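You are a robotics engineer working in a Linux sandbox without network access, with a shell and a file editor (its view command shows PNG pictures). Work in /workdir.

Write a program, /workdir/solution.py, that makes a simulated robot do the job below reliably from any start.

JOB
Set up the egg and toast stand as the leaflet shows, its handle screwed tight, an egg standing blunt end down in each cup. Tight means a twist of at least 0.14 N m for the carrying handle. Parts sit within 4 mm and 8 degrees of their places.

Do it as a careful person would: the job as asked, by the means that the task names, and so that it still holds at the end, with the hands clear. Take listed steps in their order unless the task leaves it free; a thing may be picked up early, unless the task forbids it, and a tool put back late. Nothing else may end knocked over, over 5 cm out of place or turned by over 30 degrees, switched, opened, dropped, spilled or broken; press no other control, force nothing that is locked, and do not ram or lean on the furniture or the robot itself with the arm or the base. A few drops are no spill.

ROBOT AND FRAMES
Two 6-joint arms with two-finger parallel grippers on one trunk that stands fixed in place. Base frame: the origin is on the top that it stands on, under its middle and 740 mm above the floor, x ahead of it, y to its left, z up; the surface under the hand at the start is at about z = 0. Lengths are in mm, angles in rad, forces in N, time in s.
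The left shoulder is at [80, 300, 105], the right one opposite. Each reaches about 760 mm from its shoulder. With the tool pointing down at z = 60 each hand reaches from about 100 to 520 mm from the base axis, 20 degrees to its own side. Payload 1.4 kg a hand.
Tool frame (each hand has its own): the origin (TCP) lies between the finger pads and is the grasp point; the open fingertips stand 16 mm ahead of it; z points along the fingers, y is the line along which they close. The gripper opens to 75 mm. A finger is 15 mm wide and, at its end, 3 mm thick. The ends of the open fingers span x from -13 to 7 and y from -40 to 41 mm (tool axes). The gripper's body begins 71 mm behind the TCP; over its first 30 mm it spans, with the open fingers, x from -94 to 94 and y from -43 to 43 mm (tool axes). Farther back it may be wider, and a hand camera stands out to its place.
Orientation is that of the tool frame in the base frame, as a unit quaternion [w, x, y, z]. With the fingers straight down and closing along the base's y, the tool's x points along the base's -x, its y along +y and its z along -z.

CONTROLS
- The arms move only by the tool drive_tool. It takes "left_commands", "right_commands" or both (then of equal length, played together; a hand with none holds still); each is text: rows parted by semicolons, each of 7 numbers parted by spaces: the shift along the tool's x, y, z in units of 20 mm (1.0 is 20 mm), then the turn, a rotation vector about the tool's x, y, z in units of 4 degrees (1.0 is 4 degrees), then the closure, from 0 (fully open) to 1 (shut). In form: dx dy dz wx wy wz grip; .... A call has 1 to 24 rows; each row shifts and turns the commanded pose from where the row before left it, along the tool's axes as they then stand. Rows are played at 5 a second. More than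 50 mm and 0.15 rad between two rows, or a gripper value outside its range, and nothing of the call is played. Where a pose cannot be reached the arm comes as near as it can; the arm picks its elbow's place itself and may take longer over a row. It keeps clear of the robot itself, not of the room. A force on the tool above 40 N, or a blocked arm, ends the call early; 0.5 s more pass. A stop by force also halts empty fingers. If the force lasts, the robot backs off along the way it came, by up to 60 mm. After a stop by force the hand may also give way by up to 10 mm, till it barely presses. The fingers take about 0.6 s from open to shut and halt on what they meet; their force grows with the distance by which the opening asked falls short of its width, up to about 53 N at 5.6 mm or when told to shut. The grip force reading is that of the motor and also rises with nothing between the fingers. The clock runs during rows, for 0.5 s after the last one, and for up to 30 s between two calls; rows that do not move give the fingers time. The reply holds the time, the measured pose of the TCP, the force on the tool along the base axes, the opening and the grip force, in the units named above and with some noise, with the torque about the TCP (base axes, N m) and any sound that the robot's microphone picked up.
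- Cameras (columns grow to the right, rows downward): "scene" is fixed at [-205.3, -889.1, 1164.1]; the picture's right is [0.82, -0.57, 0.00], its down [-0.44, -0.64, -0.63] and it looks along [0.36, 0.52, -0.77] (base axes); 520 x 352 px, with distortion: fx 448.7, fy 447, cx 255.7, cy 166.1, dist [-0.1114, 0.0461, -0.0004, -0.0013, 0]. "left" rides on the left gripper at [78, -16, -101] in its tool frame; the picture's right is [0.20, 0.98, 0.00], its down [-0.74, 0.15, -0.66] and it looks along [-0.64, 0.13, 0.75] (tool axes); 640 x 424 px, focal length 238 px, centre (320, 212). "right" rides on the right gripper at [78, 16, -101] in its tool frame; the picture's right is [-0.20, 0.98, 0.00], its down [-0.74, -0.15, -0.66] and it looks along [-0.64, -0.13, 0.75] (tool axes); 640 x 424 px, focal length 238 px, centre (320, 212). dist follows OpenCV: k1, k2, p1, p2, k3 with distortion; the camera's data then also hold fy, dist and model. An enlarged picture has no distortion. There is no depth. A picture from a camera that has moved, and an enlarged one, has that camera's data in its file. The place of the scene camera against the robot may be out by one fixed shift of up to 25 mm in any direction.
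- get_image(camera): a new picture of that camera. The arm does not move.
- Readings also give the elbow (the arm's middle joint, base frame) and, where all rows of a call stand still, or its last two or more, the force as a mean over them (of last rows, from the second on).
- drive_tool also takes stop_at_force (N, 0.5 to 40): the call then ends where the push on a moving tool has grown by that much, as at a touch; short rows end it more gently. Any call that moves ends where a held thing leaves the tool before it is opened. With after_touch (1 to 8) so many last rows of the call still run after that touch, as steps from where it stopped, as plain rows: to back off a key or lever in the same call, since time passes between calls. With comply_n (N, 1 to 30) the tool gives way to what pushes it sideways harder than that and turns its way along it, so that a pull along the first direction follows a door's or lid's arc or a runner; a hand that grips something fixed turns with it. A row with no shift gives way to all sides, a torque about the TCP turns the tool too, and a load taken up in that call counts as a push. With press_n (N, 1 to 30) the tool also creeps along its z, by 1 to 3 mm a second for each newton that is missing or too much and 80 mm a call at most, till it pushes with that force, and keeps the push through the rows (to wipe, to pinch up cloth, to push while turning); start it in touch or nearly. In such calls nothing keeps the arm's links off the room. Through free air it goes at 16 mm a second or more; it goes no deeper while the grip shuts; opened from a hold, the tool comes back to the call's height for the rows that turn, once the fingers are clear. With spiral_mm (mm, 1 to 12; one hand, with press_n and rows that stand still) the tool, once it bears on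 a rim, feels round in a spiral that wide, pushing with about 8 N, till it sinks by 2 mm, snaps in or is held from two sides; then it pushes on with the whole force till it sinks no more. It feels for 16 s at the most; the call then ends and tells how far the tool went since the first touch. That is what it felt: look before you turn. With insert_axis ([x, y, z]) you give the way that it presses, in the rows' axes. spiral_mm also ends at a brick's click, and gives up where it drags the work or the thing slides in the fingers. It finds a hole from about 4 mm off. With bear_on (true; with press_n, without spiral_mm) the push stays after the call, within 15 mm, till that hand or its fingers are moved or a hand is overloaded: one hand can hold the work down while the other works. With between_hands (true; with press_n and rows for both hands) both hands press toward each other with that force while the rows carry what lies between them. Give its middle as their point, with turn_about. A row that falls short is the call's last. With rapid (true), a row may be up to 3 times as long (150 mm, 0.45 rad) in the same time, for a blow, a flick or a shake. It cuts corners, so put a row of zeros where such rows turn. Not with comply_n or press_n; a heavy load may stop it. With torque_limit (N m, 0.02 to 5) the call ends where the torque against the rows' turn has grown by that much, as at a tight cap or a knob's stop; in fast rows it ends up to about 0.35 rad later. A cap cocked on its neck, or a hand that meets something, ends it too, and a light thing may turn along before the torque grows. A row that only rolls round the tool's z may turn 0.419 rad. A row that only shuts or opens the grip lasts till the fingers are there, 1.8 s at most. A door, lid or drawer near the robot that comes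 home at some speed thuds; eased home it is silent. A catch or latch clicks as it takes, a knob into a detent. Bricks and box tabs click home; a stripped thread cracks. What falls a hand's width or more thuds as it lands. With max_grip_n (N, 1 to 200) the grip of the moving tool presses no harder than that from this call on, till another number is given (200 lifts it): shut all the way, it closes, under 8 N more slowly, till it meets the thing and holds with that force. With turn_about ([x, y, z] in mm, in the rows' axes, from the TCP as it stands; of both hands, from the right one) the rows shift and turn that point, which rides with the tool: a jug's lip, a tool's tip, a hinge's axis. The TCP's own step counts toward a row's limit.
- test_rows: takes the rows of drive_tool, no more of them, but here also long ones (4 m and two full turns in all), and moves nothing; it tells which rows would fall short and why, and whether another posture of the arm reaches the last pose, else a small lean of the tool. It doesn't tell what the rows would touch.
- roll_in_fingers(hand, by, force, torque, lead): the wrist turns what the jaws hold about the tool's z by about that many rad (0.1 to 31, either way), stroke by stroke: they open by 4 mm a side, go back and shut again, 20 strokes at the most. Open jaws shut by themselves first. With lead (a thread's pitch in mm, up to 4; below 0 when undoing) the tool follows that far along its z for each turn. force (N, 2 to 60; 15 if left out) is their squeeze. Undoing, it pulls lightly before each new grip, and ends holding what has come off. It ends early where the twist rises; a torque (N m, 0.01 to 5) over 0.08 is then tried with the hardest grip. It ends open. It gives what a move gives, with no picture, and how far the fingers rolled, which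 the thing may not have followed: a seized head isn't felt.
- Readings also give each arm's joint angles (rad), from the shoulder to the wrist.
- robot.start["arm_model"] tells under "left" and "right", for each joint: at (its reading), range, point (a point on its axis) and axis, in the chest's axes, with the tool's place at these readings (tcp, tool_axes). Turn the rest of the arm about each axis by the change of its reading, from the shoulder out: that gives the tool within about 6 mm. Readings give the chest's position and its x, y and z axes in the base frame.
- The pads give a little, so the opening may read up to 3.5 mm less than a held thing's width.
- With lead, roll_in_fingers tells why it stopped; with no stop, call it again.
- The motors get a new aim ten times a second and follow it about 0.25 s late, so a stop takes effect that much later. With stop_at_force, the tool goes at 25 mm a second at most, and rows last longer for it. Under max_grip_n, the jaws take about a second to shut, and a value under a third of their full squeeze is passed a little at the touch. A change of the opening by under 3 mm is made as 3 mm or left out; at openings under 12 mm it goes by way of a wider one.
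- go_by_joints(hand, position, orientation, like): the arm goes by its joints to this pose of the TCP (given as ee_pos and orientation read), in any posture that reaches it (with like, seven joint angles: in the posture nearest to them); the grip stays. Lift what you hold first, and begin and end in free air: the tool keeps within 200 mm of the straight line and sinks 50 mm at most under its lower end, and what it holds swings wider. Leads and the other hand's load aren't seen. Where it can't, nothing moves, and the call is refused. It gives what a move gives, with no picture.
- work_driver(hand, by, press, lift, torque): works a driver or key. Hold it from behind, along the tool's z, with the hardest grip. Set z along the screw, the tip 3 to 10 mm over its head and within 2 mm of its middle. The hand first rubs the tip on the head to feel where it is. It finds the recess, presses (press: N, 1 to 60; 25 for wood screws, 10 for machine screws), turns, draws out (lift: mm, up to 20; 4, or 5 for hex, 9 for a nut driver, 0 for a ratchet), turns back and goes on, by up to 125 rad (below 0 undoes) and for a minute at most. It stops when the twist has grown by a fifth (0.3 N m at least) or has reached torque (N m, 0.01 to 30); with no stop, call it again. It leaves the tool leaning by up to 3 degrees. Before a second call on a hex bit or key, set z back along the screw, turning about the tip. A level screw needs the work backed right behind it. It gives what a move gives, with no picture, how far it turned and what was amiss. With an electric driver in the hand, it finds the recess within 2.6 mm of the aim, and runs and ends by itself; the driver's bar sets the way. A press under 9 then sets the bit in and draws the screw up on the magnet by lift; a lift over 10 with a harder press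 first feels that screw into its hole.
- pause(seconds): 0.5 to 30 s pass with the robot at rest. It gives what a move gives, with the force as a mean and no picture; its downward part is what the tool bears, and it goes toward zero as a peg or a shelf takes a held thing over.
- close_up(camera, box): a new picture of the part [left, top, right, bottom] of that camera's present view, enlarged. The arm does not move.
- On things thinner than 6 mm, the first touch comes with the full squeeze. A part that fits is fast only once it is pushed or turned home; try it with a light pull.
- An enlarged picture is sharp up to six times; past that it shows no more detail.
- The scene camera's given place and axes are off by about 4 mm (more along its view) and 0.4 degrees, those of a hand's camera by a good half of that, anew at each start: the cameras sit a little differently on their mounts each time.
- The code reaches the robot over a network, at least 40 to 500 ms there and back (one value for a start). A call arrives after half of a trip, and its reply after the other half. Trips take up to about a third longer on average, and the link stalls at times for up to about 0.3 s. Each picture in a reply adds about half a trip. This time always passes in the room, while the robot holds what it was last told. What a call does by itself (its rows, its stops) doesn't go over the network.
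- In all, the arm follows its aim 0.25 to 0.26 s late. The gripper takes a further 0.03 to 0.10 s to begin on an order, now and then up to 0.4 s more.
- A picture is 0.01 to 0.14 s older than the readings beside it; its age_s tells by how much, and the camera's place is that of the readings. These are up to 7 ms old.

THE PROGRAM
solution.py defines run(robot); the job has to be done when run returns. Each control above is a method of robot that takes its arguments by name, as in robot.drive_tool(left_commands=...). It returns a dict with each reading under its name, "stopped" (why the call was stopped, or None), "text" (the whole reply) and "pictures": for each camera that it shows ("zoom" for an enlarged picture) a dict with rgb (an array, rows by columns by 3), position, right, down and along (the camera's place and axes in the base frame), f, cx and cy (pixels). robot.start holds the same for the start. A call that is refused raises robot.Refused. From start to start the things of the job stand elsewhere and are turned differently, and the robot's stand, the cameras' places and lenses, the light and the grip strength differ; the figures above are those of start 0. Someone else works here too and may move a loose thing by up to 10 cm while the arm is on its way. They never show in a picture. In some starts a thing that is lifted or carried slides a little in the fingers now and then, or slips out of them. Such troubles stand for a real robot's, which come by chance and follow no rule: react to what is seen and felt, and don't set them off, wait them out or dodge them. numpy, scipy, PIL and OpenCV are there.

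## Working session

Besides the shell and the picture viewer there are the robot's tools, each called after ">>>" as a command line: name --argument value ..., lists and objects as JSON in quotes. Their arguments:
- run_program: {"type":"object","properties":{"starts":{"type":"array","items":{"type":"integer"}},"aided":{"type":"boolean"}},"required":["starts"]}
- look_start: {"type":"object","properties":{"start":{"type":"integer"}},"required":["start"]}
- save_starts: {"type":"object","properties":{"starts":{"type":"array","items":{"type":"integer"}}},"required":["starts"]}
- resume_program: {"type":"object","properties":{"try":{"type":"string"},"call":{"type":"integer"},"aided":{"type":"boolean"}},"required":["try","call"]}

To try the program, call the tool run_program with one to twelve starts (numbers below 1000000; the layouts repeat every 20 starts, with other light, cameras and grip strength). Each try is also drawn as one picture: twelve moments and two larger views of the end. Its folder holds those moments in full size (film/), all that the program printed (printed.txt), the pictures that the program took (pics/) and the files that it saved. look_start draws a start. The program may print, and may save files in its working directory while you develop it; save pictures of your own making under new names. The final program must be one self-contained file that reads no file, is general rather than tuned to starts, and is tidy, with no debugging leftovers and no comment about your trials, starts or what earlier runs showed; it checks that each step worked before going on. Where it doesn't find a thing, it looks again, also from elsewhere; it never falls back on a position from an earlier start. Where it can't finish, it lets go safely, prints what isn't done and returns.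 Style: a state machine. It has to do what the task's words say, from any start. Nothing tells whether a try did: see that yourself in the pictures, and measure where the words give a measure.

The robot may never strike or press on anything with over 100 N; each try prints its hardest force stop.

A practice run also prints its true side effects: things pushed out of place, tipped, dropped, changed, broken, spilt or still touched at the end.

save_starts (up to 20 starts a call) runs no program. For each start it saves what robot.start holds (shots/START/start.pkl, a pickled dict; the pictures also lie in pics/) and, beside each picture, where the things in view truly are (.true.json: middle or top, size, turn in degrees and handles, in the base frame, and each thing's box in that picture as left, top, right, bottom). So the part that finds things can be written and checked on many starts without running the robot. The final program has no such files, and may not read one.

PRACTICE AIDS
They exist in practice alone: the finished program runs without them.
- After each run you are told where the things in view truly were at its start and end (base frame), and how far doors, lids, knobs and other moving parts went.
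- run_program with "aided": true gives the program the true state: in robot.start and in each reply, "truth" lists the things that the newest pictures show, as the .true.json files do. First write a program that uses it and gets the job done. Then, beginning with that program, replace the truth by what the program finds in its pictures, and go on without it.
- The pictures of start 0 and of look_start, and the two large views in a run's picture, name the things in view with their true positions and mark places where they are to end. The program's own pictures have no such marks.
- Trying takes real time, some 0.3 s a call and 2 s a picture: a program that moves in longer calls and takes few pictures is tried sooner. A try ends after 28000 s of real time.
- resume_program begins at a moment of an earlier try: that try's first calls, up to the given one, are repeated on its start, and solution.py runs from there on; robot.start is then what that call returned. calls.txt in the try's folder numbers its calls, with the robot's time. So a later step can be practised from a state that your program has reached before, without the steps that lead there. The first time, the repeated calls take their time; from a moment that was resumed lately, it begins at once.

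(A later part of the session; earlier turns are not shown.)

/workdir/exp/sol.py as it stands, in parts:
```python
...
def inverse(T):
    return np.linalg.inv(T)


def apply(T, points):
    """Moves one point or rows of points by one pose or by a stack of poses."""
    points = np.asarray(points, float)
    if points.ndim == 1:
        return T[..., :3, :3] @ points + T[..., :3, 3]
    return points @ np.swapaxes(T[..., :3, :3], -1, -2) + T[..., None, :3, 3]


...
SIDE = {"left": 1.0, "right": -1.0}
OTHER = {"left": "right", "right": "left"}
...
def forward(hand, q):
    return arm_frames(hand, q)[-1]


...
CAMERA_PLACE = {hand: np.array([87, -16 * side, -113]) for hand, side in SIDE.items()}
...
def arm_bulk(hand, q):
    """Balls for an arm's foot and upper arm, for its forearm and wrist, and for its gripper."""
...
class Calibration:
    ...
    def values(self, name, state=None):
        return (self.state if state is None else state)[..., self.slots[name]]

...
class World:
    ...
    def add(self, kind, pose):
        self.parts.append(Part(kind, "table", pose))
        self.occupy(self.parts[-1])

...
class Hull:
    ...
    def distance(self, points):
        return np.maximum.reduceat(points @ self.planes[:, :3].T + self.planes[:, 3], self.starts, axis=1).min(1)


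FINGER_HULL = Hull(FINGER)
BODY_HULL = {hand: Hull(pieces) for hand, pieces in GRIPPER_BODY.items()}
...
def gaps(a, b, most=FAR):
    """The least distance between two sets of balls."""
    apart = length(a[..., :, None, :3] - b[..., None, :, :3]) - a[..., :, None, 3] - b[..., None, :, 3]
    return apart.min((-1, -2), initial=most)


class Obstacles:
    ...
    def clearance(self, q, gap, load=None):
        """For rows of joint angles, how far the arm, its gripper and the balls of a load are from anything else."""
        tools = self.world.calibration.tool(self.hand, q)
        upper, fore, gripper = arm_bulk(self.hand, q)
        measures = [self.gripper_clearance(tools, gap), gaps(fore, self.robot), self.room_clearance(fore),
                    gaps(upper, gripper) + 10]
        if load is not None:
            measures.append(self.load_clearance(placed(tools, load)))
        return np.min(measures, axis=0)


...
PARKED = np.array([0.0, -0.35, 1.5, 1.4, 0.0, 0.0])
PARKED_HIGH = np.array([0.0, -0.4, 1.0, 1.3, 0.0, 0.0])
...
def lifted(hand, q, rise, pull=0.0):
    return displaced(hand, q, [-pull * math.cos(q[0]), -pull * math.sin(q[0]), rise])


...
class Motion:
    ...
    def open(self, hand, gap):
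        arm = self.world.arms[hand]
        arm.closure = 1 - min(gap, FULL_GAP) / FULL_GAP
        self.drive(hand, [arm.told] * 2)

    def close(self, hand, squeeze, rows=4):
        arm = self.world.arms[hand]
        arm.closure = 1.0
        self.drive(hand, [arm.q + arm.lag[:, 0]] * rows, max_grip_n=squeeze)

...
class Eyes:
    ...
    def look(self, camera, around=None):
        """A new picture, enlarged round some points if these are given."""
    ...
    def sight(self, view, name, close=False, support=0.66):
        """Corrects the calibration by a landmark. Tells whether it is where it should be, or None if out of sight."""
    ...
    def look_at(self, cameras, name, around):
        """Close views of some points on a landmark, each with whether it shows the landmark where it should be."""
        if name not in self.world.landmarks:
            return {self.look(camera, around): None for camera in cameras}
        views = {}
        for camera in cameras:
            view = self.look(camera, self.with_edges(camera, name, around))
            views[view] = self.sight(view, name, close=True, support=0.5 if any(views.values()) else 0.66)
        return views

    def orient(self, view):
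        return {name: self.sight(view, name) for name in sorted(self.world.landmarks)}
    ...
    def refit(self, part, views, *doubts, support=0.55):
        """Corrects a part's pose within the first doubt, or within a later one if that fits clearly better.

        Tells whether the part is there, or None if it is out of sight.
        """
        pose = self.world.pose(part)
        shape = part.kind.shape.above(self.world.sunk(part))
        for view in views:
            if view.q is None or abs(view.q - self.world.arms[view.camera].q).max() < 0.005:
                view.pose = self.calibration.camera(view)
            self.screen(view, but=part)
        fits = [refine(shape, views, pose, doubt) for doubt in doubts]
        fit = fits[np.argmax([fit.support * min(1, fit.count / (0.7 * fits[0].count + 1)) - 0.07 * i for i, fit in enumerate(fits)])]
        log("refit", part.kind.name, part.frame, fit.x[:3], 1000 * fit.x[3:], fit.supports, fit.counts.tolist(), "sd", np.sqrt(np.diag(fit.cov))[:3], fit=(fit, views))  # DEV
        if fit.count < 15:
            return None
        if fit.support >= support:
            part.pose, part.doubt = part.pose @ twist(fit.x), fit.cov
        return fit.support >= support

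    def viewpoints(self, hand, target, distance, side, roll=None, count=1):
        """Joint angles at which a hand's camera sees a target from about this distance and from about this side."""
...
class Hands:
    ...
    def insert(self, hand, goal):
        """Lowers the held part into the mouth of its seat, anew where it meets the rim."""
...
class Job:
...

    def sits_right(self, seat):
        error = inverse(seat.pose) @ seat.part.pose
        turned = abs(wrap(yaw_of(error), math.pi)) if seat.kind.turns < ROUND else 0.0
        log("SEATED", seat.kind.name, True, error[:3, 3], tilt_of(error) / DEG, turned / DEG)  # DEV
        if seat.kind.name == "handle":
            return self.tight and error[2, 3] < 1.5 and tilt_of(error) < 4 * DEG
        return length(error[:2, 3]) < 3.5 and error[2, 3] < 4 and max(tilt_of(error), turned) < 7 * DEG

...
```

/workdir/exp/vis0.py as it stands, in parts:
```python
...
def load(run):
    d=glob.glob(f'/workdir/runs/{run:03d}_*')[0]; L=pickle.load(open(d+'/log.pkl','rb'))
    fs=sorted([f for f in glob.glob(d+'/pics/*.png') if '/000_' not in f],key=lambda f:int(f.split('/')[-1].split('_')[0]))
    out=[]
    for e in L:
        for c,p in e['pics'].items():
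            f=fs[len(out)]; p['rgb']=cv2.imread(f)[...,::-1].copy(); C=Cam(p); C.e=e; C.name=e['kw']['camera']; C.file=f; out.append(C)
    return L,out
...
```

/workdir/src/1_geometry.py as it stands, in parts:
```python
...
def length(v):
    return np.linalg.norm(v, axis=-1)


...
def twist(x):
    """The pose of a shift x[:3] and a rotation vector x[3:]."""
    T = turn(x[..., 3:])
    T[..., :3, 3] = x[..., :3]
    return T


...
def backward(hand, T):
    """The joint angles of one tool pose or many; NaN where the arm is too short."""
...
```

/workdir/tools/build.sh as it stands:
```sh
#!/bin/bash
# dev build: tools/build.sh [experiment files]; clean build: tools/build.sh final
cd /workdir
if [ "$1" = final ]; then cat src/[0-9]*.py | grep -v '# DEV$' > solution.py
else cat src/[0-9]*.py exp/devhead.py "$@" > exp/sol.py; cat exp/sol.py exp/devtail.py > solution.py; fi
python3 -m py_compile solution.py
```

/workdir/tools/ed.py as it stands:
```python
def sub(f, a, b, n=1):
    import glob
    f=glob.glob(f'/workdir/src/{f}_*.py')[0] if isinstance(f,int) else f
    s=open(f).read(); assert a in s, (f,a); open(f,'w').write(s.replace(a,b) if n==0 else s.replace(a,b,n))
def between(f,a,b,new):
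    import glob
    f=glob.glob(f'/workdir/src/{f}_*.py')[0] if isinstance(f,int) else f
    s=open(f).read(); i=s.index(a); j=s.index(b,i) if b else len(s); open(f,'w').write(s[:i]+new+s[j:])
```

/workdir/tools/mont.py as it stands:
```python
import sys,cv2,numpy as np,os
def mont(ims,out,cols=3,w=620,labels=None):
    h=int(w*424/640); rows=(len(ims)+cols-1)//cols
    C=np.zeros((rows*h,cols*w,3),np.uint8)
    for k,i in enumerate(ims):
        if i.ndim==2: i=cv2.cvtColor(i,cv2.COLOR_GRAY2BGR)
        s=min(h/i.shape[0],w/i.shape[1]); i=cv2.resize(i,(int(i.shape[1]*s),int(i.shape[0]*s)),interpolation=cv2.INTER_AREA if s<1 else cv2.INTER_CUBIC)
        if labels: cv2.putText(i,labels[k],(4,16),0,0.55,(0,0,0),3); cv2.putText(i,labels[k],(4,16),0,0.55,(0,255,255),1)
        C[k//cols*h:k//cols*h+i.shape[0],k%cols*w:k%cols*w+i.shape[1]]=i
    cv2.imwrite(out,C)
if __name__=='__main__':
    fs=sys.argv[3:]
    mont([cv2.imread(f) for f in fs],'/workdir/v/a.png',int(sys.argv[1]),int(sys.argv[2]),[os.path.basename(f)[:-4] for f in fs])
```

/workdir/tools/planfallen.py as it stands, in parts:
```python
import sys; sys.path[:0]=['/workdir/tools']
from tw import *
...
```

```bash
cd /workdir && cat > /tmp/e.py <<'E'
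import sys; sys.path.insert(0,'/workdir/tools')
from ed import *
sub(7,'''            views[view] = self.sight(view, name, close=True, support=0.5 if any(views.values()) else 0.66)
''','''            views[view] = self.sight(view, name, close=True, support=0.5 if any(views.values()) else 0.66)
            if not any(views.values()):
                views[view] = self.sight(self.look(camera), name)
''')
sub(7,'''        if fit.count < 15:
            return None
        if fit.support >= support:
            part.pose''','''        if fit.count < 15:
            return None
        if fit.support < support and len(views) > 2:
            clearest = np.argsort(fit.supports * np.minimum(fit.counts, 30))[-2:]
            return self.refit(part, [views[i] for i in clearest], *doubts, support=support + 0.08)
        if fit.support >= support:
            part.pose''')
sub(9,'return length(error[:2, 3]) < 3.5 and error[2, 3] < 4 and','return length(error[:2, 3]) < 6 and error[2, 3] < 4 and')
sub(9,'''    def sits_right(self, seat):
''','''    def sits_right(self, seat):
        """Whether a seat's part is upright, turned rightly, and down in the seat, which then holds it in its middle."""
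''')
sub(6,'def close(self, hand, squeeze, rows=4):','def close(self, hand, squeeze, rows=6):')
E
python3 /tmp/e.py; cat > exp/d1.py <<'E'
SKIP=("handle","hoop","spoon","egg")
DROPS={("salt pot","lift",1):(0,0,60,0,0,0),("cup","lift",1):(-30,30,90,0,0,0),("cup","carry",2):(0,0,40,0,0,0),("cup","lift",5):(60,120,100,0,0,0),("cup","carry",5):(-30,-60,70,0,0,0)}
E
tools/build.sh exp/d1.py; cat tools/planfallen.py
```

```text
import sys; sys.path[:0]=['/workdir/tools']
from tw import *
import planall
rng=np.random.default_rng(int(sys.argv[1]))
for name in sys.argv[2:]:
    res=[]
    for s in rng.choice([0,1,2,5,6,7,8,9,10,11,12,13,15,16,17,18,19],4,replace=False):
        job=truth_job(s); w=job.world; planall.plan_all(job,lambda seat:seat.kind.name==name); seat=job.wanted; p=job.plan.part; k=p.kind; a,b=w.pose(p)[:3,3],w.pose(seat)[:3,3]
        for n in range(3):
            w.vacate(p); w.parts.remove(p)
            while True:
                xy=a+(b-a)*rng.uniform(-.1,1.1)+rng.normal(size=3)*60; T=standing(*xy[:2],float(w.ground(xy)),rng.uniform(0,7))@resting(k.shape,X,k.falls[0]); B=placed(T,k.shape.bulk)
                if np.ptp(w.ground(B[:,:3]))==0 and gaps(B,w.bulk())>0 and B[:,0].max()<w.leaflet_front(): break
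            p.frame,p.pose='table',T; w.parts.append(p); o=[]; t=time.time()
            for step in range(4):
                pl=job.next_move(seat,[p])
                if not pl: o.append('XX(%d: %.0f %.0f %.0f gap %.0f)'%(s,*xy[:2],bearing(T[:3,2])/DEG,gaps(B,w.bulk([p])))); break
                o.append(planall.fmt(pl,seat)); w.vacate(p); p.frame,p.pose=pl.seat.frame,pl.seat.pose
                if pl.seat is seat: break
                w.occupy(p)
            res.append('>'.join(o))
    print(name,' '.join(res),'%.0fs'%(time.time()-t),flush=True)
```

>>> run_program --starts '[8,10,14,17]' --aided true

```text
start 8: the program ran to its end; ended at 529 s after 232 calls; force stops 0; side effects: none; picture: runs/023_start8/film.png
truly, at the start (base frame, mm): cruet base middle [356.0, -228.0, 17.0], turned -9.0 degrees; toast hoop middle [443.0, 210.0, 47.0], turned -90.0 degrees; egg cup middle [273.0, -397.0, 25.0], turned -90.0 degrees; boiled egg middle [463.0, -400.0, 31.0], turned -90.0 degrees; egg spoon middle [270.0, 205.0, 57.0], turned -90.0 degrees; toast hoop middle [443.0, 165.0, 47.0], turned -90.0 degrees; egg cup middle [273.0, -480.0, 25.0], turned -90.0 degrees; boiled egg middle [385.0, -400.0, 31.0], turned -90.0 degrees; egg spoon middle [270.0, 145.0, 57.0], turned -90.0 degrees; toast hoop middle [443.0, 120.0, 47.0], turned -90.0 degrees; egg cup middle [175.0, -461.0, 21.0], turned 166.0 degrees; boiled egg middle [463.0, -480.0, 31.0], turned -90.0 degrees; egg spoon middle [270.0, 85.0, 57.0], turned -90.0 degrees; toast hoop middle [443.0, 75.0, 47.0], turned -90.0 degrees; egg cup middle [357.0, -567.0, 25.0], turned -90.0 degrees; boiled egg middle [385.0, -480.0, 31.0], turned -90.0 degrees
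truly, at the end (base frame, mm): cruet base middle [356.0, -228.0, 17.0], turned -9.0 degrees; toast hoop middle [443.0, 210.0, 47.0], turned -90.0 degrees; egg cup middle [273.0, -397.0, 25.0], turned -90.0 degrees; boiled egg middle [463.0, -400.0, 31.0], turned -90.0 degrees; egg spoon middle [270.0, 205.0, 57.0], turned -90.0 degrees; toast hoop middle [443.0, 165.0, 47.0], turned -90.0 degrees; egg cup middle [273.0, -480.0, 25.0], turned -90.0 degrees; boiled egg middle [385.0, -400.0, 31.0], turned -90.0 degrees; egg spoon middle [270.0, 145.0, 57.0], turned -90.0 degrees; toast hoop middle [443.0, 120.0, 47.0], turned -90.0 degrees; egg cup middle [134.0, -354.0, 20.0], turned 12.0 degrees; boiled egg middle [463.0, -480.0, 31.0], turned -90.0 degrees; egg spoon middle [270.0, 85.0, 57.0], turned -90.0 degrees; toast hoop middle [443.0, 75.0, 47.0], turned -90.0 degrees; egg cup middle [357.0, -567.0, 25.0], turned -90.0 degrees; boiled egg middle [385.0, -480.0, 31.0], turned -90.0 degrees
Setback: the salt pot is not in the fingers as it should be
Setback: the right arm was stopped: stopped in row 6 (right hand): the held thing left the tool; the commanded pose is now the measured one
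Setback: the cup is not in the fingers as it should be
Setback: the right arm was stopped: stopped in row 23 (right hand): the arm was blocked (arm near the robot's body); the commanded pose is now the measured one
Setback: the right arm was stopped: out of reach
Setback: the left arm has no free way
Setback: the right arm was stopped: out of reach
Setback: the left arm has no free way
Setback: the right arm was stopped: out of reach
Setback: the left arm has no free way
Setback: the right arm was stopped: out of reach
Setback: the left arm has no free way
Setback: the left arm has no free way
Setback: the right arm was stopped: out of reach
Setback: the left arm has no free way
Setback: the right arm was stopped: out of reach
Setback: the left arm has no free way
Setback: the right arm was stopped: out of reach
Setback: the left arm has no free way
Setback: the right arm was stopped: out of reach
Setback: the left arm has no free way
Setback: the right arm was stopped: out of reach
Setback: the left arm has no free way
Setback: the right arm was stopped: out of reach
Setback: the left arm has no free way
Setback: the right arm was stopped: out of reach
Setback: the left arm has no free way
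Setback: the right arm was stopped: out of reach
Setback: the left arm has no free way
Setback: the right arm was stopped: out of reach
Not done: handle, hoop, hoop, hoop, hoop, cup, cup, cup, cup, egg, egg, egg, egg, spoon, spoon, spoon, spoon.

start 10: the program ran to its end; ended at 385 s after 206 calls; force stops 0; side effects: none; picture: runs/023_start10/film.png
truly, at the start (base frame, mm): cruet base middle [303.0, -200.0, 17.0], turned -163.0 degrees; toast hoop middle [437.0, 203.0, 47.0], turned -89.0 degrees; egg cup middle [247.0, -385.0, 25.0], turned -91.0 degrees; boiled egg middle [437.0, -392.0, 31.0], turned -91.0 degrees; egg spoon middle [264.0, 195.0, 57.0], turned -89.0 degrees; toast hoop middle [438.0, 158.0, 47.0], turned -89.0 degrees; egg cup middle [245.0, -468.0, 25.0], turned -91.0 degrees; boiled egg middle [359.0, -390.0, 31.0], turned -91.0 degrees; egg spoon middle [265.0, 135.0, 57.0], turned -89.0 degrees; toast hoop middle [439.0, 113.0, 47.0], turned -89.0 degrees; egg cup middle [219.0, -572.0, 25.0], turned 140.0 degrees; boiled egg middle [435.0, -472.0, 31.0], turned -91.0 degrees; egg spoon middle [266.0, 75.0, 57.0], turned -89.0 degrees; toast hoop middle [439.0, 68.0, 47.0], turned -89.0 degrees; egg cup middle [342.0, -548.0, 25.0], turned -166.0 degrees; boiled egg middle [357.0, -470.0, 31.0], turned -91.0 degrees
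truly, at the end (base frame, mm): cruet base middle [303.0, -200.0, 17.0], turned -163.0 degrees; toast hoop middle [437.0, 203.0, 47.0], turned -89.0 degrees; egg cup middle [379.0, -135.0, 29.0], turned -105.0 degrees; boiled egg middle [437.0, -392.0, 31.0], turned -91.0 degrees; egg spoon middle [264.0, 195.0, 57.0], turned -89.0 degrees; toast hoop middle [438.0, 158.0, 47.0], turned -89.0 degrees; egg cup middle [403.0, -212.0, 29.0], turned -35.0 degrees; boiled egg middle [359.0, -390.0, 31.0], turned -91.0 degrees; egg spoon middle [265.0, 135.0, 57.0], turned -89.0 degrees; toast hoop middle [439.0, 113.0, 47.0], turned -89.0 degrees; egg cup middle [202.0, -189.0, 29.0], turned -100.0 degrees; boiled egg middle [435.0, -472.0, 31.0], turned -91.0 degrees; egg spoon middle [266.0, 75.0, 57.0], turned -89.0 degrees; toast hoop middle [439.0, 68.0, 47.0], turned -89.0 degrees; egg cup middle [225.0, -265.0, 29.0], turned -69.0 degrees; boiled egg middle [357.0, -470.0, 31.0], turned -91.0 degrees
Setback: the salt pot is not in the fingers as it should be
Setback: the cup is not in the fingers as it should be
Setback: the cup is not in the fingers as it should be
Setback: the cup is not in the fingers as it should be
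Not done: handle, hoop, hoop, hoop, hoop, egg, egg, egg, egg, spoon, spoon, spoon, spoon.

start 14: the program ran to its end; ended at 552 s after 273 calls; force stops 0; side effects: none; picture: runs/023_start14/film.png
truly, at the start (base frame, mm): cruet base middle [297.0, -233.0, 17.0], turned -105.0 degrees; toast hoop middle [364.0, 166.0, 47.0], turned -92.0 degrees; egg cup middle [223.0, -447.0, 25.0], turned -90.0 degrees; boiled egg middle [413.0, -450.0, 31.0], turned -90.0 degrees; egg spoon middle [191.0, 167.0, 57.0], turned -92.0 degrees; toast hoop middle [363.0, 121.0, 47.0], turned -92.0 degrees; egg cup middle [223.0, -530.0, 25.0], turned -90.0 degrees; boiled egg middle [335.0, -450.0, 31.0], turned -90.0 degrees; egg spoon middle [189.0, 107.0, 57.0], turned -92.0 degrees; toast hoop middle [361.0, 76.0, 47.0], turned -92.0 degrees; boiled egg middle [413.0, -530.0, 31.0], turned -90.0 degrees; egg spoon middle [187.0, 47.0, 57.0], turned -92.0 degrees; toast hoop middle [360.0, 31.0, 47.0], turned -92.0 degrees; egg cup middle [307.0, -617.0, 25.0], turned -90.0 degrees; boiled egg middle [335.0, -530.0, 31.0], turned -90.0 degrees; egg spoon middle [185.0, -13.0, 57.0], turned -92.0 degrees
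truly, at the end (base frame, mm): cruet base middle [297.0, -233.0, 17.0], turned -105.0 degrees; toast hoop middle [364.0, 166.0, 47.0], turned -92.0 degrees; egg cup middle [291.0, -80.0, 27.0], turned -46.0 degrees; boiled egg middle [413.0, -450.0, 31.0], turned -90.0 degrees; egg spoon middle [191.0, 167.0, 57.0], turned -92.0 degrees; toast hoop middle [363.0, 121.0, 47.0], turned -92.0 degrees; egg cup middle [282.0, -133.0, 29.0], turned 15.0 degrees; boiled egg middle [335.0, -450.0, 31.0], turned -90.0 degrees; egg spoon middle [189.0, 107.0, 57.0], turned -92.0 degrees; toast hoop middle [361.0, 76.0, 47.0], turned -92.0 degrees; egg cup middle [359.0, -154.0, 29.0], turned -13.0 degrees; boiled egg middle [413.0, -530.0, 31.0], turned -90.0 degrees; egg spoon middle [187.0, 47.0, 57.0], turned -92.0 degrees; toast hoop middle [360.0, 31.0, 47.0], turned -92.0 degrees; egg cup middle [310.0, -333.0, 29.0], turned -110.0 degrees; boiled egg middle [335.0, -530.0, 31.0], turned -91.0 degrees
Setback: the salt pot is not in the fingers as it should be
Setback: the cup is not in the fingers as it should be
Setback: the cup is not in the fingers as it should be
Setback: the cup is not in the fingers as it should be
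Not done: handle, hoop, hoop, hoop, hoop, cup, egg, egg, egg, egg, spoon, spoon, spoon, spoon.

start 17: the program ran to its end; ended at 504 s after 270 calls; force stops 0; side effects: none; picture: runs/023_start17/film.png
truly, at the start (base frame, mm): cruet base middle [391.0, -194.0, 17.0], turned -85.0 degrees; toast hoop middle [435.0, 202.0, 47.0], turned -98.0 degrees; egg cup middle [287.0, -365.0, 25.0], turned 8.0 degrees; boiled egg middle [463.0, -400.0, 31.0], turned -90.0 degrees; egg spoon middle [263.0, 222.0, 57.0], turned -98.0 degrees; toast hoop middle [429.0, 158.0, 47.0], turned -98.0 degrees; egg cup middle [273.0, -480.0, 25.0], turned -90.0 degrees; boiled egg middle [385.0, -400.0, 31.0], turned -90.0 degrees; egg spoon middle [255.0, 163.0, 57.0], turned -98.0 degrees; toast hoop middle [422.0, 113.0, 47.0], turned -98.0 degrees; egg cup middle [292.0, -604.0, 25.0], turned 174.0 degrees; boiled egg middle [463.0, -480.0, 31.0], turned -90.0 degrees; egg spoon middle [246.0, 103.0, 57.0], turned -98.0 degrees; toast hoop middle [416.0, 69.0, 47.0], turned -98.0 degrees; egg cup middle [357.0, -567.0, 25.0], turned -90.0 degrees; boiled egg middle [385.0, -480.0, 31.0], turned -90.0 degrees
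truly, at the end (base frame, mm): cruet base middle [391.0, -194.0, 17.0], turned -85.0 degrees; egg cup middle [424.0, -99.0, 29.0], turned -118.0 degrees; boiled egg middle [463.0, -400.0, 31.0], turned -90.0 degrees; egg cup middle [438.0, -284.0, 29.0], turned -94.0 degrees; boiled egg middle [385.0, -400.0, 31.0], turned -90.0 degrees; toast hoop middle [422.0, 113.0, 47.0], turned -98.0 degrees; egg cup middle [343.0, -105.0, 29.0], turned -95.0 degrees; boiled egg middle [463.0, -480.0, 31.0], turned -90.0 degrees; egg spoon middle [246.0, 103.0, 57.0], turned -98.0 degrees; toast hoop middle [416.0, 69.0, 47.0], turned -98.0 degrees; egg cup middle [358.0, -290.0, 29.0], turned 83.0 degrees; boiled egg middle [386.0, -480.0, 31.0], turned -90.0 degrees; egg spoon middle [238.0, 44.0, 57.0], turned -98.0 degrees; salt pot middle [336.0, -198.0, 37.0], turned 103.0 degrees; carrying handle middle [371.0, 23.0, 61.0], turned -98.0 degrees; green tray middle [344.0, 119.0, 11.0], turned -98.0 degrees
Setback: the salt pot is not in the fingers as it should be
Setback: the cup is not in the fingers as it should be
Setback: the cup is not in the fingers as it should be
Setback: the cup is not in the fingers as it should be
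Setback: the cup is not in the fingers as it should be
Not done: handle, hoop, hoop, hoop, hoop, egg, egg, egg, egg, spoon, spoon, spoon, spoon.
```

```bash
cd /workdir; python3 tools/sum.py 23 | sed 's/the commanded pose is now the measured one//' | grep -v -e "not in the fingers" -e LOST | cut -c1-200 | head -c 6500; grep -n -B12 -A8 "arm was blocked" runs/023_start8/log.txt | cut -c1-200 | head -40
```

```text
023_start10
 | 16 salt R20 
  27 59s DROP salt pot [468.1 -566.9 91.1]
  40 87s FALLEN salt pot [464.2 -566.9 33.2] 0.46 179.55 [0.90 0.96 0.96] #53
   | 40 salt R20 ..h...hT  0.5,-0.9,0° | 68 cup R8 
  76 144s DROP cup [218.0 -437.7 124.3]
  77 145s   ! drive_tool ['heard: thud']
  88 171s FALLEN cup [216.8 -440.3 24.6] 0.72 -85.31 [0.83 0.92 0.97] #128
   | 88 cup R8 ..hT  0.5,-0.5,2° | 110 cup R8 
  121 226s DROP cup [404.9 -211.9 76.5]
    0.6,-0.7,1° | 133 cup R8 .hT  1.2,-0.1,2° | 151 cup R8 
  161 295s DROP cup [401.8 -427.9 132.4]
  162 297s   ! drive_tool ['heard: thud']
  172 318s FALLEN cup [401.1 -428.9 24.5] 0.27 104.33 [0.94 0.94 0.98] #238
   | 172 cup R8 ..hT  1.6,0.3,1°
  206 385s FINAL -----xxxxx-------- worst 1.2 -0.1 2 0
  206 385s real 419 s, cpu 52 s
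023_start14
 | 25 salt R10 
  34 84s DROP salt pot [371.8 -599.1 84.0]
  46 110s FALLEN salt pot [370.1 -597.4 33.3] 0.78 -165.86 [0.87 0.98 0.91] #63
   | 46 salt R10 ....h....hTW..hT...hT  0.5,-1.0,0° | 97 cup R8 
  106 210s DROP cup [21.3 -480.6 118.3]
  107 212s   ! drive_tool ['heard: thud']
  119 244s FALLEN cup [20.7 -479.6 22.1] 0.50 170.82 [0.78 0.94 0.00] #134
   | 119 cup R8 ..hT  0.7,-0.9,2° | 141 cup R8 
  151 307s DROP cup [284.6 -139.3 79.4]
  163 331s FALLEN cup [293.2 -80.3 27.6] 159.41 87.34 [0.73 0.59 0.68] #190
   | 163 cup R8 ...hTW..h....hT  0.3,-0.4,1° | 205 cup R8 
  215 434s DROP cup [370.1 -501.0 131.3]
  216 436s   ! drive_tool ['heard: thud']
  226 460s FALLEN cup [371.1 -502.1 24.4] 0.96 39.24 [0.81 0.98 0.00] #250
   | 226 cup R8 .h...hTW.hT  0.7,-0.5,2°
  263 520s NO OPTIONS cup
  273 551s FINAL -----xx-xx-------- worst 1.1 -0.2 1 0
  273 551s real 587 s, cpu 82 s
023_start17
 | 17 salt R10 
  25 60s DROP salt pot [330.4 -476.2 90.6]
  26 61s   ! drive_tool ['heard: thud']
  37 85s FALLEN salt pot [328.9 -477.1 33.4] 1.78 54.50 [0.89 0.94 0.68] #61
   | 37 salt R10 .h...hT  0.8,-1.0,0° | 64 cup R8 
  72 138s DROP cup [259.2 -339.5 122.7]
  73 139s   ! drive_tool ['heard: thud']
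  83 161s FALLEN cup [259.3 -307.6 19.8] 75.32 87.18 [0.77 0.55 0.88] #140
   | 83 cup R38 ..hT  0.7,0.4,1° | 105 cup R8 
  116 225s DROP cup [439.0 -286.7 77.8]
  128 249s FALLEN cup [441.8 -277.2 36.9] 51.02 69.91 [0.97 0.90 0.81] #207
   | 128 cup R32 .....hT  0.8,0.4,1° | 159 cup R8 
  167 309s DROP cup [353.8 -488.2 134.1]
  178 332s FALLEN cup [325.2 -498.7 24.1] 73.14 -162.71 [0.54 0.93 0.90] #255
   | 178 cup R30 .h....hT  0.9,1.1,0° | 207 cup R8 
  218 400s DROP cup [327.1 -351.2 108.9]
  219 401s   ! drive_tool ['heard: thud']
  230 425s FALLEN cup [325.6 -379.6 23.9] 72.70 -90.43 [0.61 0.96 0.69] #307
   | 230 cup R50 ..hT  2.2,-0.1,3°
  270 503s FINAL -----xxxxx-------- worst 1.6 0.3 2 0
  270 503s real 526 s, cpu 69 s
023_start8
 | 19 salt R20 
  28 66s DROP salt pot [432.3 -609.5 88.3]
  29 68s   ! drive_tool ['heard: thud']
  41 95s FALLEN salt pot [452.5 -575.6 21.4] 96.04 55.01 [0.73 0.74 0.83] #48
   | 41 salt R90*  | 60 salt R38 
  69 142s   ! drive_tool ['stopped in row 6 (right hand): the held thing left the tool; ']
  70 143s SETBACK the right arm was stopped: stopped in row 6 (right hand): the held thing left the tool; 
  80 162s FALLEN salt pot [138.8 -578.7 15.1] 90.27 97.02 [0.79 0.74 0.83] #102
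   | 80 salt R38 ...hT  0.6,-1.0,0° | 110 cup R8 
  119 220s DROP cup [149.7 -434.2 119.7]
  120 222s   ! drive_tool ['heard: thud']
  132 248s FALLEN cup [135.8 -356.5 19.0] 75.03 98.25 [0.75 0.54 0.65] #150
   | 132 cup R50 
  133 260s   ! drive_tool ["stopped in row 23 (right hand): the arm was blocked (arm near the robot's body); "
  134 261s SETBACK the right arm was stopped: stopped in row 23 (right hand): the arm was blocked (arm near the robot's body); the commanded pose is now
  135 263s   ! drive_tool ["right hand out of reach, approached as far as the arm can: row 6 (row 6: the arm would meet the robot's body; short by 3.0 m
  136 264s SETBACK the right arm was stopped: out of reach
   | 139 cup L30* 
  140 276s SETBACK the left arm has no free way
   | 141 cup R50 
  142 283s   ! drive_tool ["right hand out of reach, approached as far as the arm can: row 24 (row 24: the arm would meet the robot's body; short by 4.0
  143 284s SETBACK the right arm was stopped: out of reach
   | 146 cup L30* 
  147 ...f reach, approached as far as the arm can: row 11 (row 11: the arm would meet the robot's body; short by 4.0
  231 524s SETBACK the right arm was stopped: out of reach
  232 529s real 509 s, cpu 104 s
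235-132 248s refit cup table [-0.20 -2.18 1.91] [-15.0 -1.2 2.0] [0.69] [115] sd [0.47 1.14 0.23] #158
236-132 248s refit egg table [2.72 0.17 -0.02] [11.3 -9.2 1.1] [1.00] [56] sd [0.72 0.72 0.86] #159
237-132 248s refit egg table [0.77 -0.22 -0.06] [14.1 30.6 0.6] [1.00] [55] sd [0.73 0.73 0.91] #160
238-132 248s refit cup table [0.60 -0.57 0.03] [2.47 -2.12 0.40] [1.00] [109] sd [0.47 0.48 0.94] #161
239-132 248s refit cup table [1.14 -1.00 0.03] [5.6 -3.3 0.8] [0.96] [109] sd [0.50 0.47 0.94] #162
240-132 248s refit egg table [1.95 0.24 -0.02] [4.9 12.1 0.9] [1.00] [54] sd [0.77 0.74 0.85] #163
241-132 248s refit cup table [1.00 0.96 0.06] [11.9 -6.8 0.4] [0.98] [111] sd [0.46 0.54 0.90] #164
242-132 248s refit cup table [-0.79 -0.34 -0.55] [-19.8 -6.8 3.0] [0.67] [113] sd [0.50 1.22 0.29] #165
243-132 248s == choose
244-132 248s PLAN cup right 44.50 50 [-3.7 6.4 39.2] to base [93.0 40.0] 0 False 9.37
245-132 248s == fetch
246-132 248s tight route right 40.00 4.50 4.50
247:133 260s   ! drive_tool ["stopped in row 23 (right hand): the arm was blocked (arm near the robot's body); the commanded pose is now the measured one"]
248:134 261s SETBACK the right arm was stopped: stopped in row 23 (right hand): the arm was blocked (arm near the robot's body); the commanded pose is now the measured one
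249-134 261s == recover
250-135 263s   ! drive_tool ["right hand out of reach, approached as far as the arm can: row 6 (row 6: the arm would meet the robot's body; short by 3.0 mm and 0.035 rad)"]
251-136 264s SETBACK the right arm was stopped: out of reach
252-136 264s == recover
253-139 272s sight base scene [0.00 -0.02 -0.00] [-0.00 -0.02 0.02] 0.82 348 #166
254-139 272s sight rack scene [-0.05 -0.07 -0.07] [-0.16 0.02 0.15] 1.00 57 #167
255-139 272s sight tray scene [0.13 0.11 -0.05] [-0.04 0.10 0.30] 1.00 181 #168
256-139 272s == choose
```

```bash
cd /workdir && cat > /tmp/d.py <<'E'
import sys; sys.path.insert(0,'/workdir/tools')
from rp import *
from sol import *
np.set_printoptions(precision=2,suppress=True,linewidth=150)
def exact(h,q,gap):
    T=forward(h,q); up=arm_bulk(h,q)[0]; p=apply(inverse(T),up[:,:3]); b=np.column_stack([p[:,0],abs(p[:,1])-gap/2,p[:,2]])
    d=np.minimum(BODY_HULL[h].distance(p),FINGER_HULL.distance(b))-up[:,3]; return d
R=[]
for d in sorted(glob.glob('/workdir/runs/01[7-9]*')+glob.glob('/workdir/runs/02*')):
    try: start,calls=pickle.load(open(d+'/calls.pkl','rb'))
    except Exception: continue
    for i,(n,k,r) in enumerate(calls):
        if isinstance(r,str) or n!='drive_tool': continue
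        for h in SIDE:
            if h+'_commands' in k:
                q=np.delete(r[h+'_joint angles'],2); up,fo,gr=arm_bulk(h,q)
                R.append((gaps(up,gr),'body' in r['text'],d[-12:],i+1,h,q,r[h+'_finger_gap']))
R.sort(key=lambda x:x[0]); seen=set()
for x in R[:400]:
    key=(x[2],x[1],round(x[0]/6))
    if key not in seen and len(seen)<22: seen.add(key); print(round(x[0],1),*x[1:6],exact(x[4],x[5],x[6])[:4].round(),apply(forward(x[4],x[5]),CAMERA_PLACE[x[4]]).round())
print([round(x[0]) for x in R if x[1]])
E
OMP_NUM_THREADS=1 python3 /tmp/d.py | cut -c1-200; sed -n 160,192p src/2_shapes.py; ls runs/023_start8/film
```

```text
-24.9 False /019_start33 318 right [ 0.95 -0.79  3.05 -0.33  2.62  0.32] [ 15. -32. -17.  20.] [ 163. -286.   51.]
-24.1 False /022_start66 244 right [-0.94  0.01  2.41  1.47  0.59  0.56] [ -9.   4. -29. -12.] [ 117. -311.  174.]
-22.5 False /019_start41 256 right [-1.14 -0.16  2.43  1.38  1.1   0.99] [ 14. -24. -10.  26.] [  88. -347.  105.]
-21.6 False /020_start26 283 right [-0.94 -0.01  2.42  1.47  0.56  0.56] [-13.   8. -26. -10.] [ 118. -308.  175.]
-19.5 False /019_start33 524 right [ 1.08 -0.56  2.96 -0.29  2.87  0.52] [ 32. -18. -22.  -9.] [ 173. -278.   76.]
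-6.3 False /022_start45 302 right [-0.62 -0.19  2.38  1.02  0.48  0.14] [ 46.   9. -14.  30.] [ 119. -335.  142.]
-4.8 False /019_start33 529 right [ 1.07 -0.64  2.89 -0.12  2.89  0.54] [ 40.  -1. -17.   1.] [ 174. -281.   99.]
-4.3 False /018_start13 288 right [ 0.94 -0.76  2.96 -0.07  2.63  0.51] [ 35. -16.  -6.  27.] [ 178. -298.   76.]
-2.9 False /018_start13 284 right [ 0.94 -0.74  2.95 -0.08  2.64  0.51] [ 36. -15.  -5.  27.] [ 179. -296.   78.]
-1.7 False /019_start41 529 right [-0.36 -0.56  2.52  1.15  1.59  0.73] [ 35.  -5. -10.  32.] [  87. -369.  116.]
-1.3 False /019_start33 516 right [ 1.02 -0.61  2.91  0.    2.79  0.68] [32. -5. -4. 21.] [ 190. -293.   98.]
1.4 False /022_start43 233 right [-0.13 -0.67  2.66  0.46  1.32 -0.3 ] [18.  0.  5. 23.] [  97. -363.  134.]
3.2 False /019_start41 522 right [-0.36 -0.56  2.45  1.22  1.59  0.73] [ 43.   7. -11.  43.] [  87. -370.  134.]
3.3 False /019_start33 418 right [ 0.91 -0.76  2.92  0.02  2.58  0.5 ] [ 33. -13.  -3.  38.] [ 178. -301.   81.]
4.9 False /022_start43 232 right [-0.13 -0.68  2.63  0.5   1.32 -0.3 ] [26.  3.  9. 27.] [  97. -363.  143.]
5.4 False s/017_start3 213 right [-0.11 -0.61  2.63  0.48  1.36 -0.28] [20.  7. 10. 26.] [ 104. -361.  138.]
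9.1 False s/017_start3 211 right [-0.1  -0.62  2.6   0.52  1.36 -0.27] [28. 10. 13. 30.] [ 104. -361.  147.]
9.3 False /022_start43 229 right [-0.13 -0.69  2.6   0.55  1.32 -0.29] [33.  7. 12. 32.] [  96. -363.  152.]
10.7 False /019_start41 628 right [-0.44 -0.53  2.43  1.28  1.57  0.97] [43.  6.  2. 38.] [  99. -377.  121.]
14.8 False /022_start62 174 right [ 0.48 -0.78  2.63  0.48  1.7   0.13] [47.  5. 15. 52.] [ 149. -318.  121.]
14.9 False /019_start33 530 right [ 1.07 -0.69  2.79  0.07  2.89  0.56] [52. 21. -2. 14.] [ 177. -282.  128.]
15.4 False /019_start41 624 right [-0.43 -0.53  2.37  1.34  1.57  0.96] [51. 16. -8. 38.] [ 100. -376.  138.]
[40, 40, 40, 40, 40, 40, 40, 40, 40, 40, 40, 40, 40, 40]
SALT = Shape([lathe((53, 14), (58, 9)), lathe((47, 14), (53, 14)), lathe((0, 13.5), (0.5, 14), (47, 14))],
             circles((0, 0, 58, 9)), bulk=balls(lathe((2, 12), (18, 12), (34, 12), (51, 12), (56, 7), count=12), 2))
CUP = Shape([lathe((0, 14.3), (0.7, 15), (20, 15)), lathe((20, 15), (28, 22.5), (42, 22.5))], circles((0, 0, 42, 19)),
            bulk=np.vstack([balls(lathe((2, 13), count=12), 2), balls(lathe((30, 20.5), (40, 20.5), count=20), 2)]))
EGG = Shape([lathe(*egg_profile())], bulk=balls([[0, 0, 21.5], [0, 0, 29], [0, 0, 38]], [21.3, 20.5, 16.7]))
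SPOON = Shape([lathe((0, 3.8), (0.7, 4.5), (61, 4.5), (62, 3.5), count=24), spoon_bowl()], spacing=1.8,
              bulk=np.vstack([balls(lathe(*[(z, 0) for z in range(4, 70, 6)], count=1), 4.5),
                              balls(ring(1, 0, 16)[:, [0, 2, 1]] * [10, 0, 16] + 88 * Z, 2.2)]))

# The gripper in the tool's frame; a finger's y counts outward from its pad.
FULL_GAP, FINGERTIP = 75.0, 16.0
FINGER = [np.array([[x, y, z] for z, back, thick in part for x in (8, back) for y in (0, thick)], float)
          for part in ([(FINGERTIP, -4, 3.5), (0, -18, 7), (-20, -37, 11.5)],
                       [(-20, -37, 11.5), (-40, -63, 18)],
                       [(-40, -63, 18), (-54, -96, 24), (-80, -96, 24)])]
PALM = box((-96, 8), (-44, 44), (-64, -112))
CAMERA_PLACE = {hand: np.array([87, -16 * side, -113]) for hand, side in SIDE.items()}
GRIPPER_BODY = {hand: [PALM, lathe((-90, 31), (-200, 31), count=8) - 44 * X, box((-15, 80), (-18, 18), (-112, -131)),
                       apply(shift(place) @ turn(Y, -0.7), box((-13, 13), (-14, 14), (-13, 13)))]
                for hand, place in CAMERA_PLACE.items()}
POLE = balls([[0, 0, z] for z in range(20, 500, 60)], 45)


def finger_pieces(gap):
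    return [(piece + Y * gap / 2) * [1, side, 1] for piece in FINGER for side in (1, -1)]


def placed(T, bulk):
    """Moves balls by one pose or by a stack of poses."""
    centres = apply(T, bulk[:, :3])
    return np.concatenate([centres, np.broadcast_to(bulk[:, 3:], centres.shape[:-1] + (1,))], -1)


00_0s.png
01_44s.png
02_78s.png
03_146s.png
04_202s.png
05_272s.png
06_312s.png
07_360s.png
08_421s.png
09_465s.png
10_493s.png
11_529s.png
```

```bash
cd /workdir && cat >> tools/rp.py <<'E'
def q_of(r,h):
    import sol
    w,x,y,z=r[h+'_orientation']; return sol.backward(h,sol.twist(np.r_[r[h+'_ee_pos'],sol.Rotation.from_quat([x,y,z,w]).as_rotvec()]))
E
sed -i "s/q=np.delete(r\[h+'_joint angles'\],2);/q=q_of(r,h);/" /tmp/d.py; OMP_NUM_THREADS=1 python3 /tmp/d.py | cut -c1-200
```

```text
-33.6 False /021_start42 219 right [-3.09 -0.36  1.39  3.31 -0.05 -3.13] [243. 178. 132.  64.] [  25. -286.  361.]
-32.6 False /021_start42 237 left [-3.1  -0.35  1.38  3.31 -0.07 -3.11] [243. 178. 133.  65.] [ 22. 282. 363.]
-31.0 False /021_start46 243 right [ 3.11 -0.36  1.37  3.32  0.04  3.11] [245. 180. 135.  67.] [  26. -284.  364.]
-4.7 True s/023_start8 135 right [-0.02 -0.47  2.35  1.51  0.49  1.34] [21. -6. -7. 26.] [ 155. -211.  150.]
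-3.5 False s/023_start8 137 right [-0.05 -0.92  2.32  1.52  0.48  1.31] [28. -6. -5. 27.] [ 127. -212.  184.]
-2.9 False s/023_start8 185 right [ 0.   -0.84  2.34  1.51  0.49  1.32] [27. -6. -5. 27.] [ 131. -209.  177.]
-0.9 True s/023_start8 142 right [-0.02 -0.41  2.35  1.49  0.49  1.34] [21. -5. -3. 28.] [ 160. -211.  145.]
4.3 False /019_start41 530 right [-0.35 -0.56  2.52  1.15  0.03  0.74] [ 7. -4.  9. 33.] [ 139. -224.  159.]
8.0 False /022_start43 220 right [-0.13 -0.71  2.55  0.6  -0.24 -0.27] [20.  7. 25. 86.] [ 143. -317.  113.]
8.9 False s/023_start8 128 right [-1.02 -0.67  2.01  1.51  0.   -0.12] [80. 61. 38. 17.] [  55. -292.  266.]
9.2 False /019_start33 670 right [ 0.28 -0.21  2.01  1.51 -0.09 -0.2 ] [54. 64. 39. 16.] [ 124. -287.  262.]
9.4 False /022_start43 228 right [-0.15 -0.69  2.58  0.57 -0.26 -0.3 ] [12.  7. 31. 85.] [ 144. -321.  104.]
9.5 False /019_start41 524 right [-0.36 -0.56  2.45  1.22  0.02  0.74] [11. -3. 11. 35.] [ 140. -224.  177.]
9.6 False /023_start14 115 right [-1.76 -0.52  2.02  1.51 -0.   -0.21] [67. 58. 36. 14.] [  46. -313.  268.]
9.6 False /018_start21 484 right [ 0.08 -0.61  2.01  1.5  -0.1  -0.19] [83. 65. 40. 17.] [  63. -304.  267.]
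10.6 False /023_start10 185 right [ 0.21 -0.38  2.32  1.03  0.03  0.17] [ 66.  21. -13.  37.] [ 120. -250.  169.]
11.0 False s/017_start3 202 right [-0.11 -0.65  2.52  0.63 -0.22 -0.29] [28.  6. 20. 85.] [ 145. -319.  118.]
11.6 False /022_start62 310 right [-0.61 -0.64  2.    1.51 -0.04 -0.05] [85. 65. 42. 19.] [  64. -289.  268.]
11.8 False /018_start28 441 right [ 0.2  -0.37  2.41  0.79 -0.07 -0.08] [59. -0. 27. 56.] [ 141. -274.  132.]
12.5 False /020_start22 588 right [ 0.7  -0.17  2.2   1.11 -0.02 -0.08] [92. 42. 12. 35.] [ 125. -237.  183.]
15.1 False /023_start10 182 right [ 0.23 -0.39  2.26  1.1   0.06  0.19] [82. 26. -1. 31.] [ 120. -248.  185.]
15.1 False /022_start62 523 right [ 0.7  -0.16  2.19  1.11 -0.   -0.04] [93. 45. 15. 35.] [ 124. -232.  184.]
[-5, -4, -1, -1, -1, 0, 0, 0, 0, 0, 0, 0, 0, 1]
```

```bash
cd /workdir && python3 tools/mont.py 3 500 runs/023_start8/film/{06,07,11}_*.png >/dev/null
```

```text
(no output)
```

View /workdir/v/a.png

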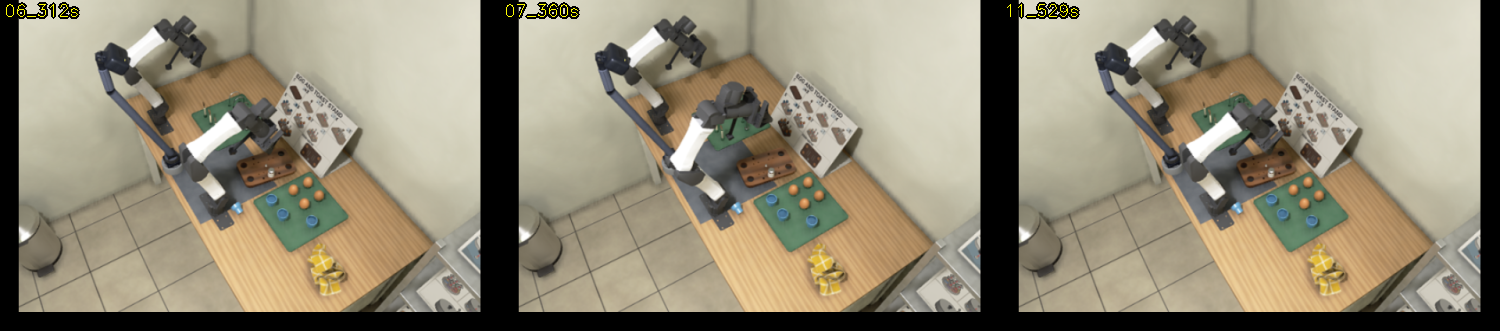

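```bash
cd /workdir && cat > /tmp/e.py <<'E'
import sys; sys.path.insert(0,'/workdir/tools')
from ed import *
sub(5,'gaps(upper, gripper) + 10]','2.5 * gaps(upper, gripper) - 10]')
E
python3 /tmp/e.py; tools/build.sh; cat > /tmp/d.py <<'E'
import sys; sys.path.insert(0,'/workdir/tools')
from rp import *
from sol import *
np.set_printoptions(precision=2,suppress=True,linewidth=150)
Q={h:[] for h in SIDE}
for d in sorted(glob.glob('/workdir/runs/01[7-9]*')+glob.glob('/workdir/runs/02*')):
    try: start,calls=pickle.load(open(d+'/calls.pkl','rb'))
    except Exception: continue
    for n,k,r in calls:
        if isinstance(r,str) or n!='drive_tool': continue
        for h in SIDE:
            if h+'_commands' in k and r[h+'_finger_gap']<48 and r[h+'_grasp_force']>3: Q[h].append(q_of(r,h))
for h in SIDE:
    q=np.array(Q[h]); q=np.vstack([q,[lifted(h,x,50) for x in q[::3]]]); B=np.concatenate(arm_bulk(h,q),-2)
    for c in (PARKED,PARKED_HIGH): print(h,np.percentile(gaps(B,np.vstack(arm_bulk(OTHER[h],c)),200),[0,0.5,2,10]))
E
OMP_NUM_THREADS=1 python3 /tmp/d.py; (OMP_NUM_THREADS=1 timeout 500 python3 tools/planfallen.py 1 cup "salt pot" handle > /tmp/p1.txt 2>&1 & OMP_NUM_THREADS=1 timeout 500 python3 tools/planfallen.py 2 cup egg spoon > /tmp/p2.txt 2>&1; wait; cat /tmp/p1.txt /tmp/p2.txt | head -c 4000); cat tools/planall.py tools/tw.py | head -c 4500
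```

```text
left [-14.59 -11.26   0.87  12.59]
left [50.45 54.61 62.22 89.31]
right [-23.87  18.46 103.13 200.  ]
right [ 42.25  99.72 168.97 200.  ]
cup R46*b:5>R0:3 L42:6 XX(15: 342 -183 94 gap 0) R105*t_:5>L42:8 R90*t_:4>L42:8 R42:4 XX(19: 318 -163 56 gap 2) R105*t_:5>L30:4 R75*t_:3>L30:4 R32*b:7>R8:3 R90*t_:5>L30*b:5>R8:3 R75*t_:3>R30:6 3s
salt pot R38:6 R30:8 R135*t_:15>L46*t:10>R0:4 R54:14 R90*t_:5>R42:5 R54:9 R75*t_:5>R42*t:7>R10:3 R120*t_:6>L42:8 XX(19: 415 -442 -5 gap 4) R90*t_:5>R42*t:3>R0:3 XX(7: 384 -593 -54 gap 6) R105*t_:5>L42*t:3>R10:4 8s
handle L120*t_:5>R46:3 R30:3 R105*t_:5>R46:3 L135*t_:7>R42:3 R62:6 L90*t_:6>R42:3 R46:4 L105*t_:7>R50:3 R46:4 R34:4 R42:8 L62*t:5>R10:2 1s
cup R46:9 R30:8 XX(7: 315 -537 -115 gap 0) R105*t_:9>L30*b:5>R8:3 R120*t_:4>L30*b:5>R8:3 R50:12 R75*t_:10>R38:8 XX(1: 278 -280 -48 gap 1) R75*t_:8>R38:8 R75*t_:4>L30*b:4>R8:3 L120*t_:7>R30*b:4>R0:3 R90*t_:4>L30*b:4>R8:3 7s
egg R58:10 R58:12 R42:10 R105*t_:5>L50:11 R105*t_:10>L50:11 R50:13 R42:10 R105*t_:15>R50:13 R105*t_:15>R50:13 R90*t_:3>L50:10 R105*t_:4>L50:10 R54:10 2s
spoon L54*r:7>R5:3 L58*r:14>R5:3 XX(10: 290 72 -127 gap 5) XX(16: 281 -112 -9 gap 1) R105*t_:9>R42*b:4>R10:2 XX(16: 243 -12 -13 gap 9) R42*r:6>R5:3 XX(15: 380 -130 -75 gap 3) R42*r:7>R5:3 R90*t_:5>R42*b:5>R10:2 R90*t_:5>R42*b:5>R10:2 L54*r:8>R10:3 1s
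import sys; sys.path[:0]=['/workdir/tools']
from tw import *
def fmt(pl,seat): return '%s%s%d%s:%.0f'%(pl.hand[0].upper(),'w' if pl.width>60 else '',round(180-tilt_of(pl.grasp)/DEG),'' if pl.seat is seat else '*'+pl.seat.frame[0]+('_' if tilt_of(pl.seat.pose)>.3 else ''),pl.cost)
def plan_all(job,until=None):
    w=job.world; out={}; job.searches=dict.fromkeys(KINDS,99); job.tight=True; worst=0
    while True:
        t=time.process_time(); st=job.choose(); worst=max(worst,time.process_time()-t)
        if st==job.inspect: break
        seat=job.wanted
        if until and until(seat): break
        o=out.setdefault(seat.kind.name,[])
        if st!=job.fetch:
            if not seat.done: o.append('XX')
            continue
        pl=job.plan; p=pl.part; o.append(fmt(pl,seat))
        w.vacate(p); p.frame,p.pose=pl.seat.frame,pl.seat.pose; w.occupy(p); seat.done=seat.part is p
    return ' | '.join(' '.join(o) if k not in('cup','egg') or len(o)>4 else max(o,key=lambda x:99 if x=='XX' else float(x.split(':')[1])) for k,o in out.items())+' worst %.1fs'%worst
if __name__=='__main__':
  for s in map(int,sys.argv[1:]) if sys.argv[1:] else range(20):
    job=truth_job(s); t=time.time(); print(s,[job.world.missing(k) for k in KINDS.values() if job.world.missing(k)] or '',plan_all(job),'%.0fs'%(time.time()-t),flush=True)
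# worlds from the saved truth
import sys; sys.path[:0]=['/workdir/exp','/workdir/tools']
from dv import *
import dry
def truth_job(s):
    st,th=shot(s); job=Job(dry.R(s)); w=job.world; e=job.eyes; sc=e.first['scene']
    try: data=pickle.load(open(f'/workdir/shots/{s}/tw.pkl','rb'))
    except FileNotFoundError:
        e.find_landmark(sc, "rack", (120, 500, -150, 330), np.arange(-24, 25, 3) * DEG)
        e.find_landmark(sc, "tray", (120, 500, -750, -300), np.arange(-24, 25, 3) * DEG)
        hoops=[t for t in th if 'hoop' in t['name']]; yaw=wrap((hoops[0]['yaw']+90)*DEG,math.pi)
        R=w.frame('rack'); best=None
        for H in RACK_HOOPS:
            T=standing(*hoops[0]['centre'][:2],4,yaw)@inverse(H); d=length((T-R)[:2,3])+sum(min(length((T@K)[:2,3]-t['centre'][:2]) for K in RACK_HOOPS+RACK_SPOONS) for t in th if 'hoop' in t['name'] or 'spoon' in t['name'])
            if best is None or d<best[0]: best=(d,T)
        off=(best[1]-R)[:3,3]
        b=[t for t in th if 'base' in t['name'] or 'stand' in t['name'] and 'leaf' not in t['name']][0]
        data=dict(rack=best[1],tray=shift(off)@w.frame('tray'),base=standing(*b['centre'][:2],24,b['yaw']*DEG),parts=[])
        for t in th:
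            for key,k in (('egg cup','cup'),('boiled','egg'),('salt','salt pot'),('handle','handle')):
                if key in t['name']: data['parts'].append((k,t['centre'][:2]))
        for k,lm,p in (('salt pot','tray',[100,-80,0]),('handle','rack',[39,-94,0])):
            if not any(n==k for n,_ in data['parts']):
                f=[f for v in e.first.values() for f in e.find_standing(v,KINDS[k],square(data[lm][:3,3],200))]
                data['parts'].append((k,f[0].pose[:2,3]+off[:2]*(f[0].count<0) if f else apply(data[lm],p)[:2]))
        pickle.dump(data,open(f'/workdir/shots/{s}/tw.pkl','wb'))
    w.calibration.state[:]=0
    for n in LEVELS: w.calibration.put(n,data[n]); w.landmarks.add(n)
    for seat in w.holders: seat.part=Part(seat.kind,seat.frame,seat.pose)
    w.parts=[seat.part for seat in w.holders]
    w.parts+=[Part(KINDS[k],'table',standing(*p,float(w.ground(np.r_[p,0])))) for k,p in data['parts']]; w.surveyed=True
    w.holders += [Seat(egg.kind, "table", egg.pose, 4, part=egg) for egg in w.parts if egg.kind.name == "egg"]
    for a in w.arms.values(): a.q=a.told=PARKED
    return job
```

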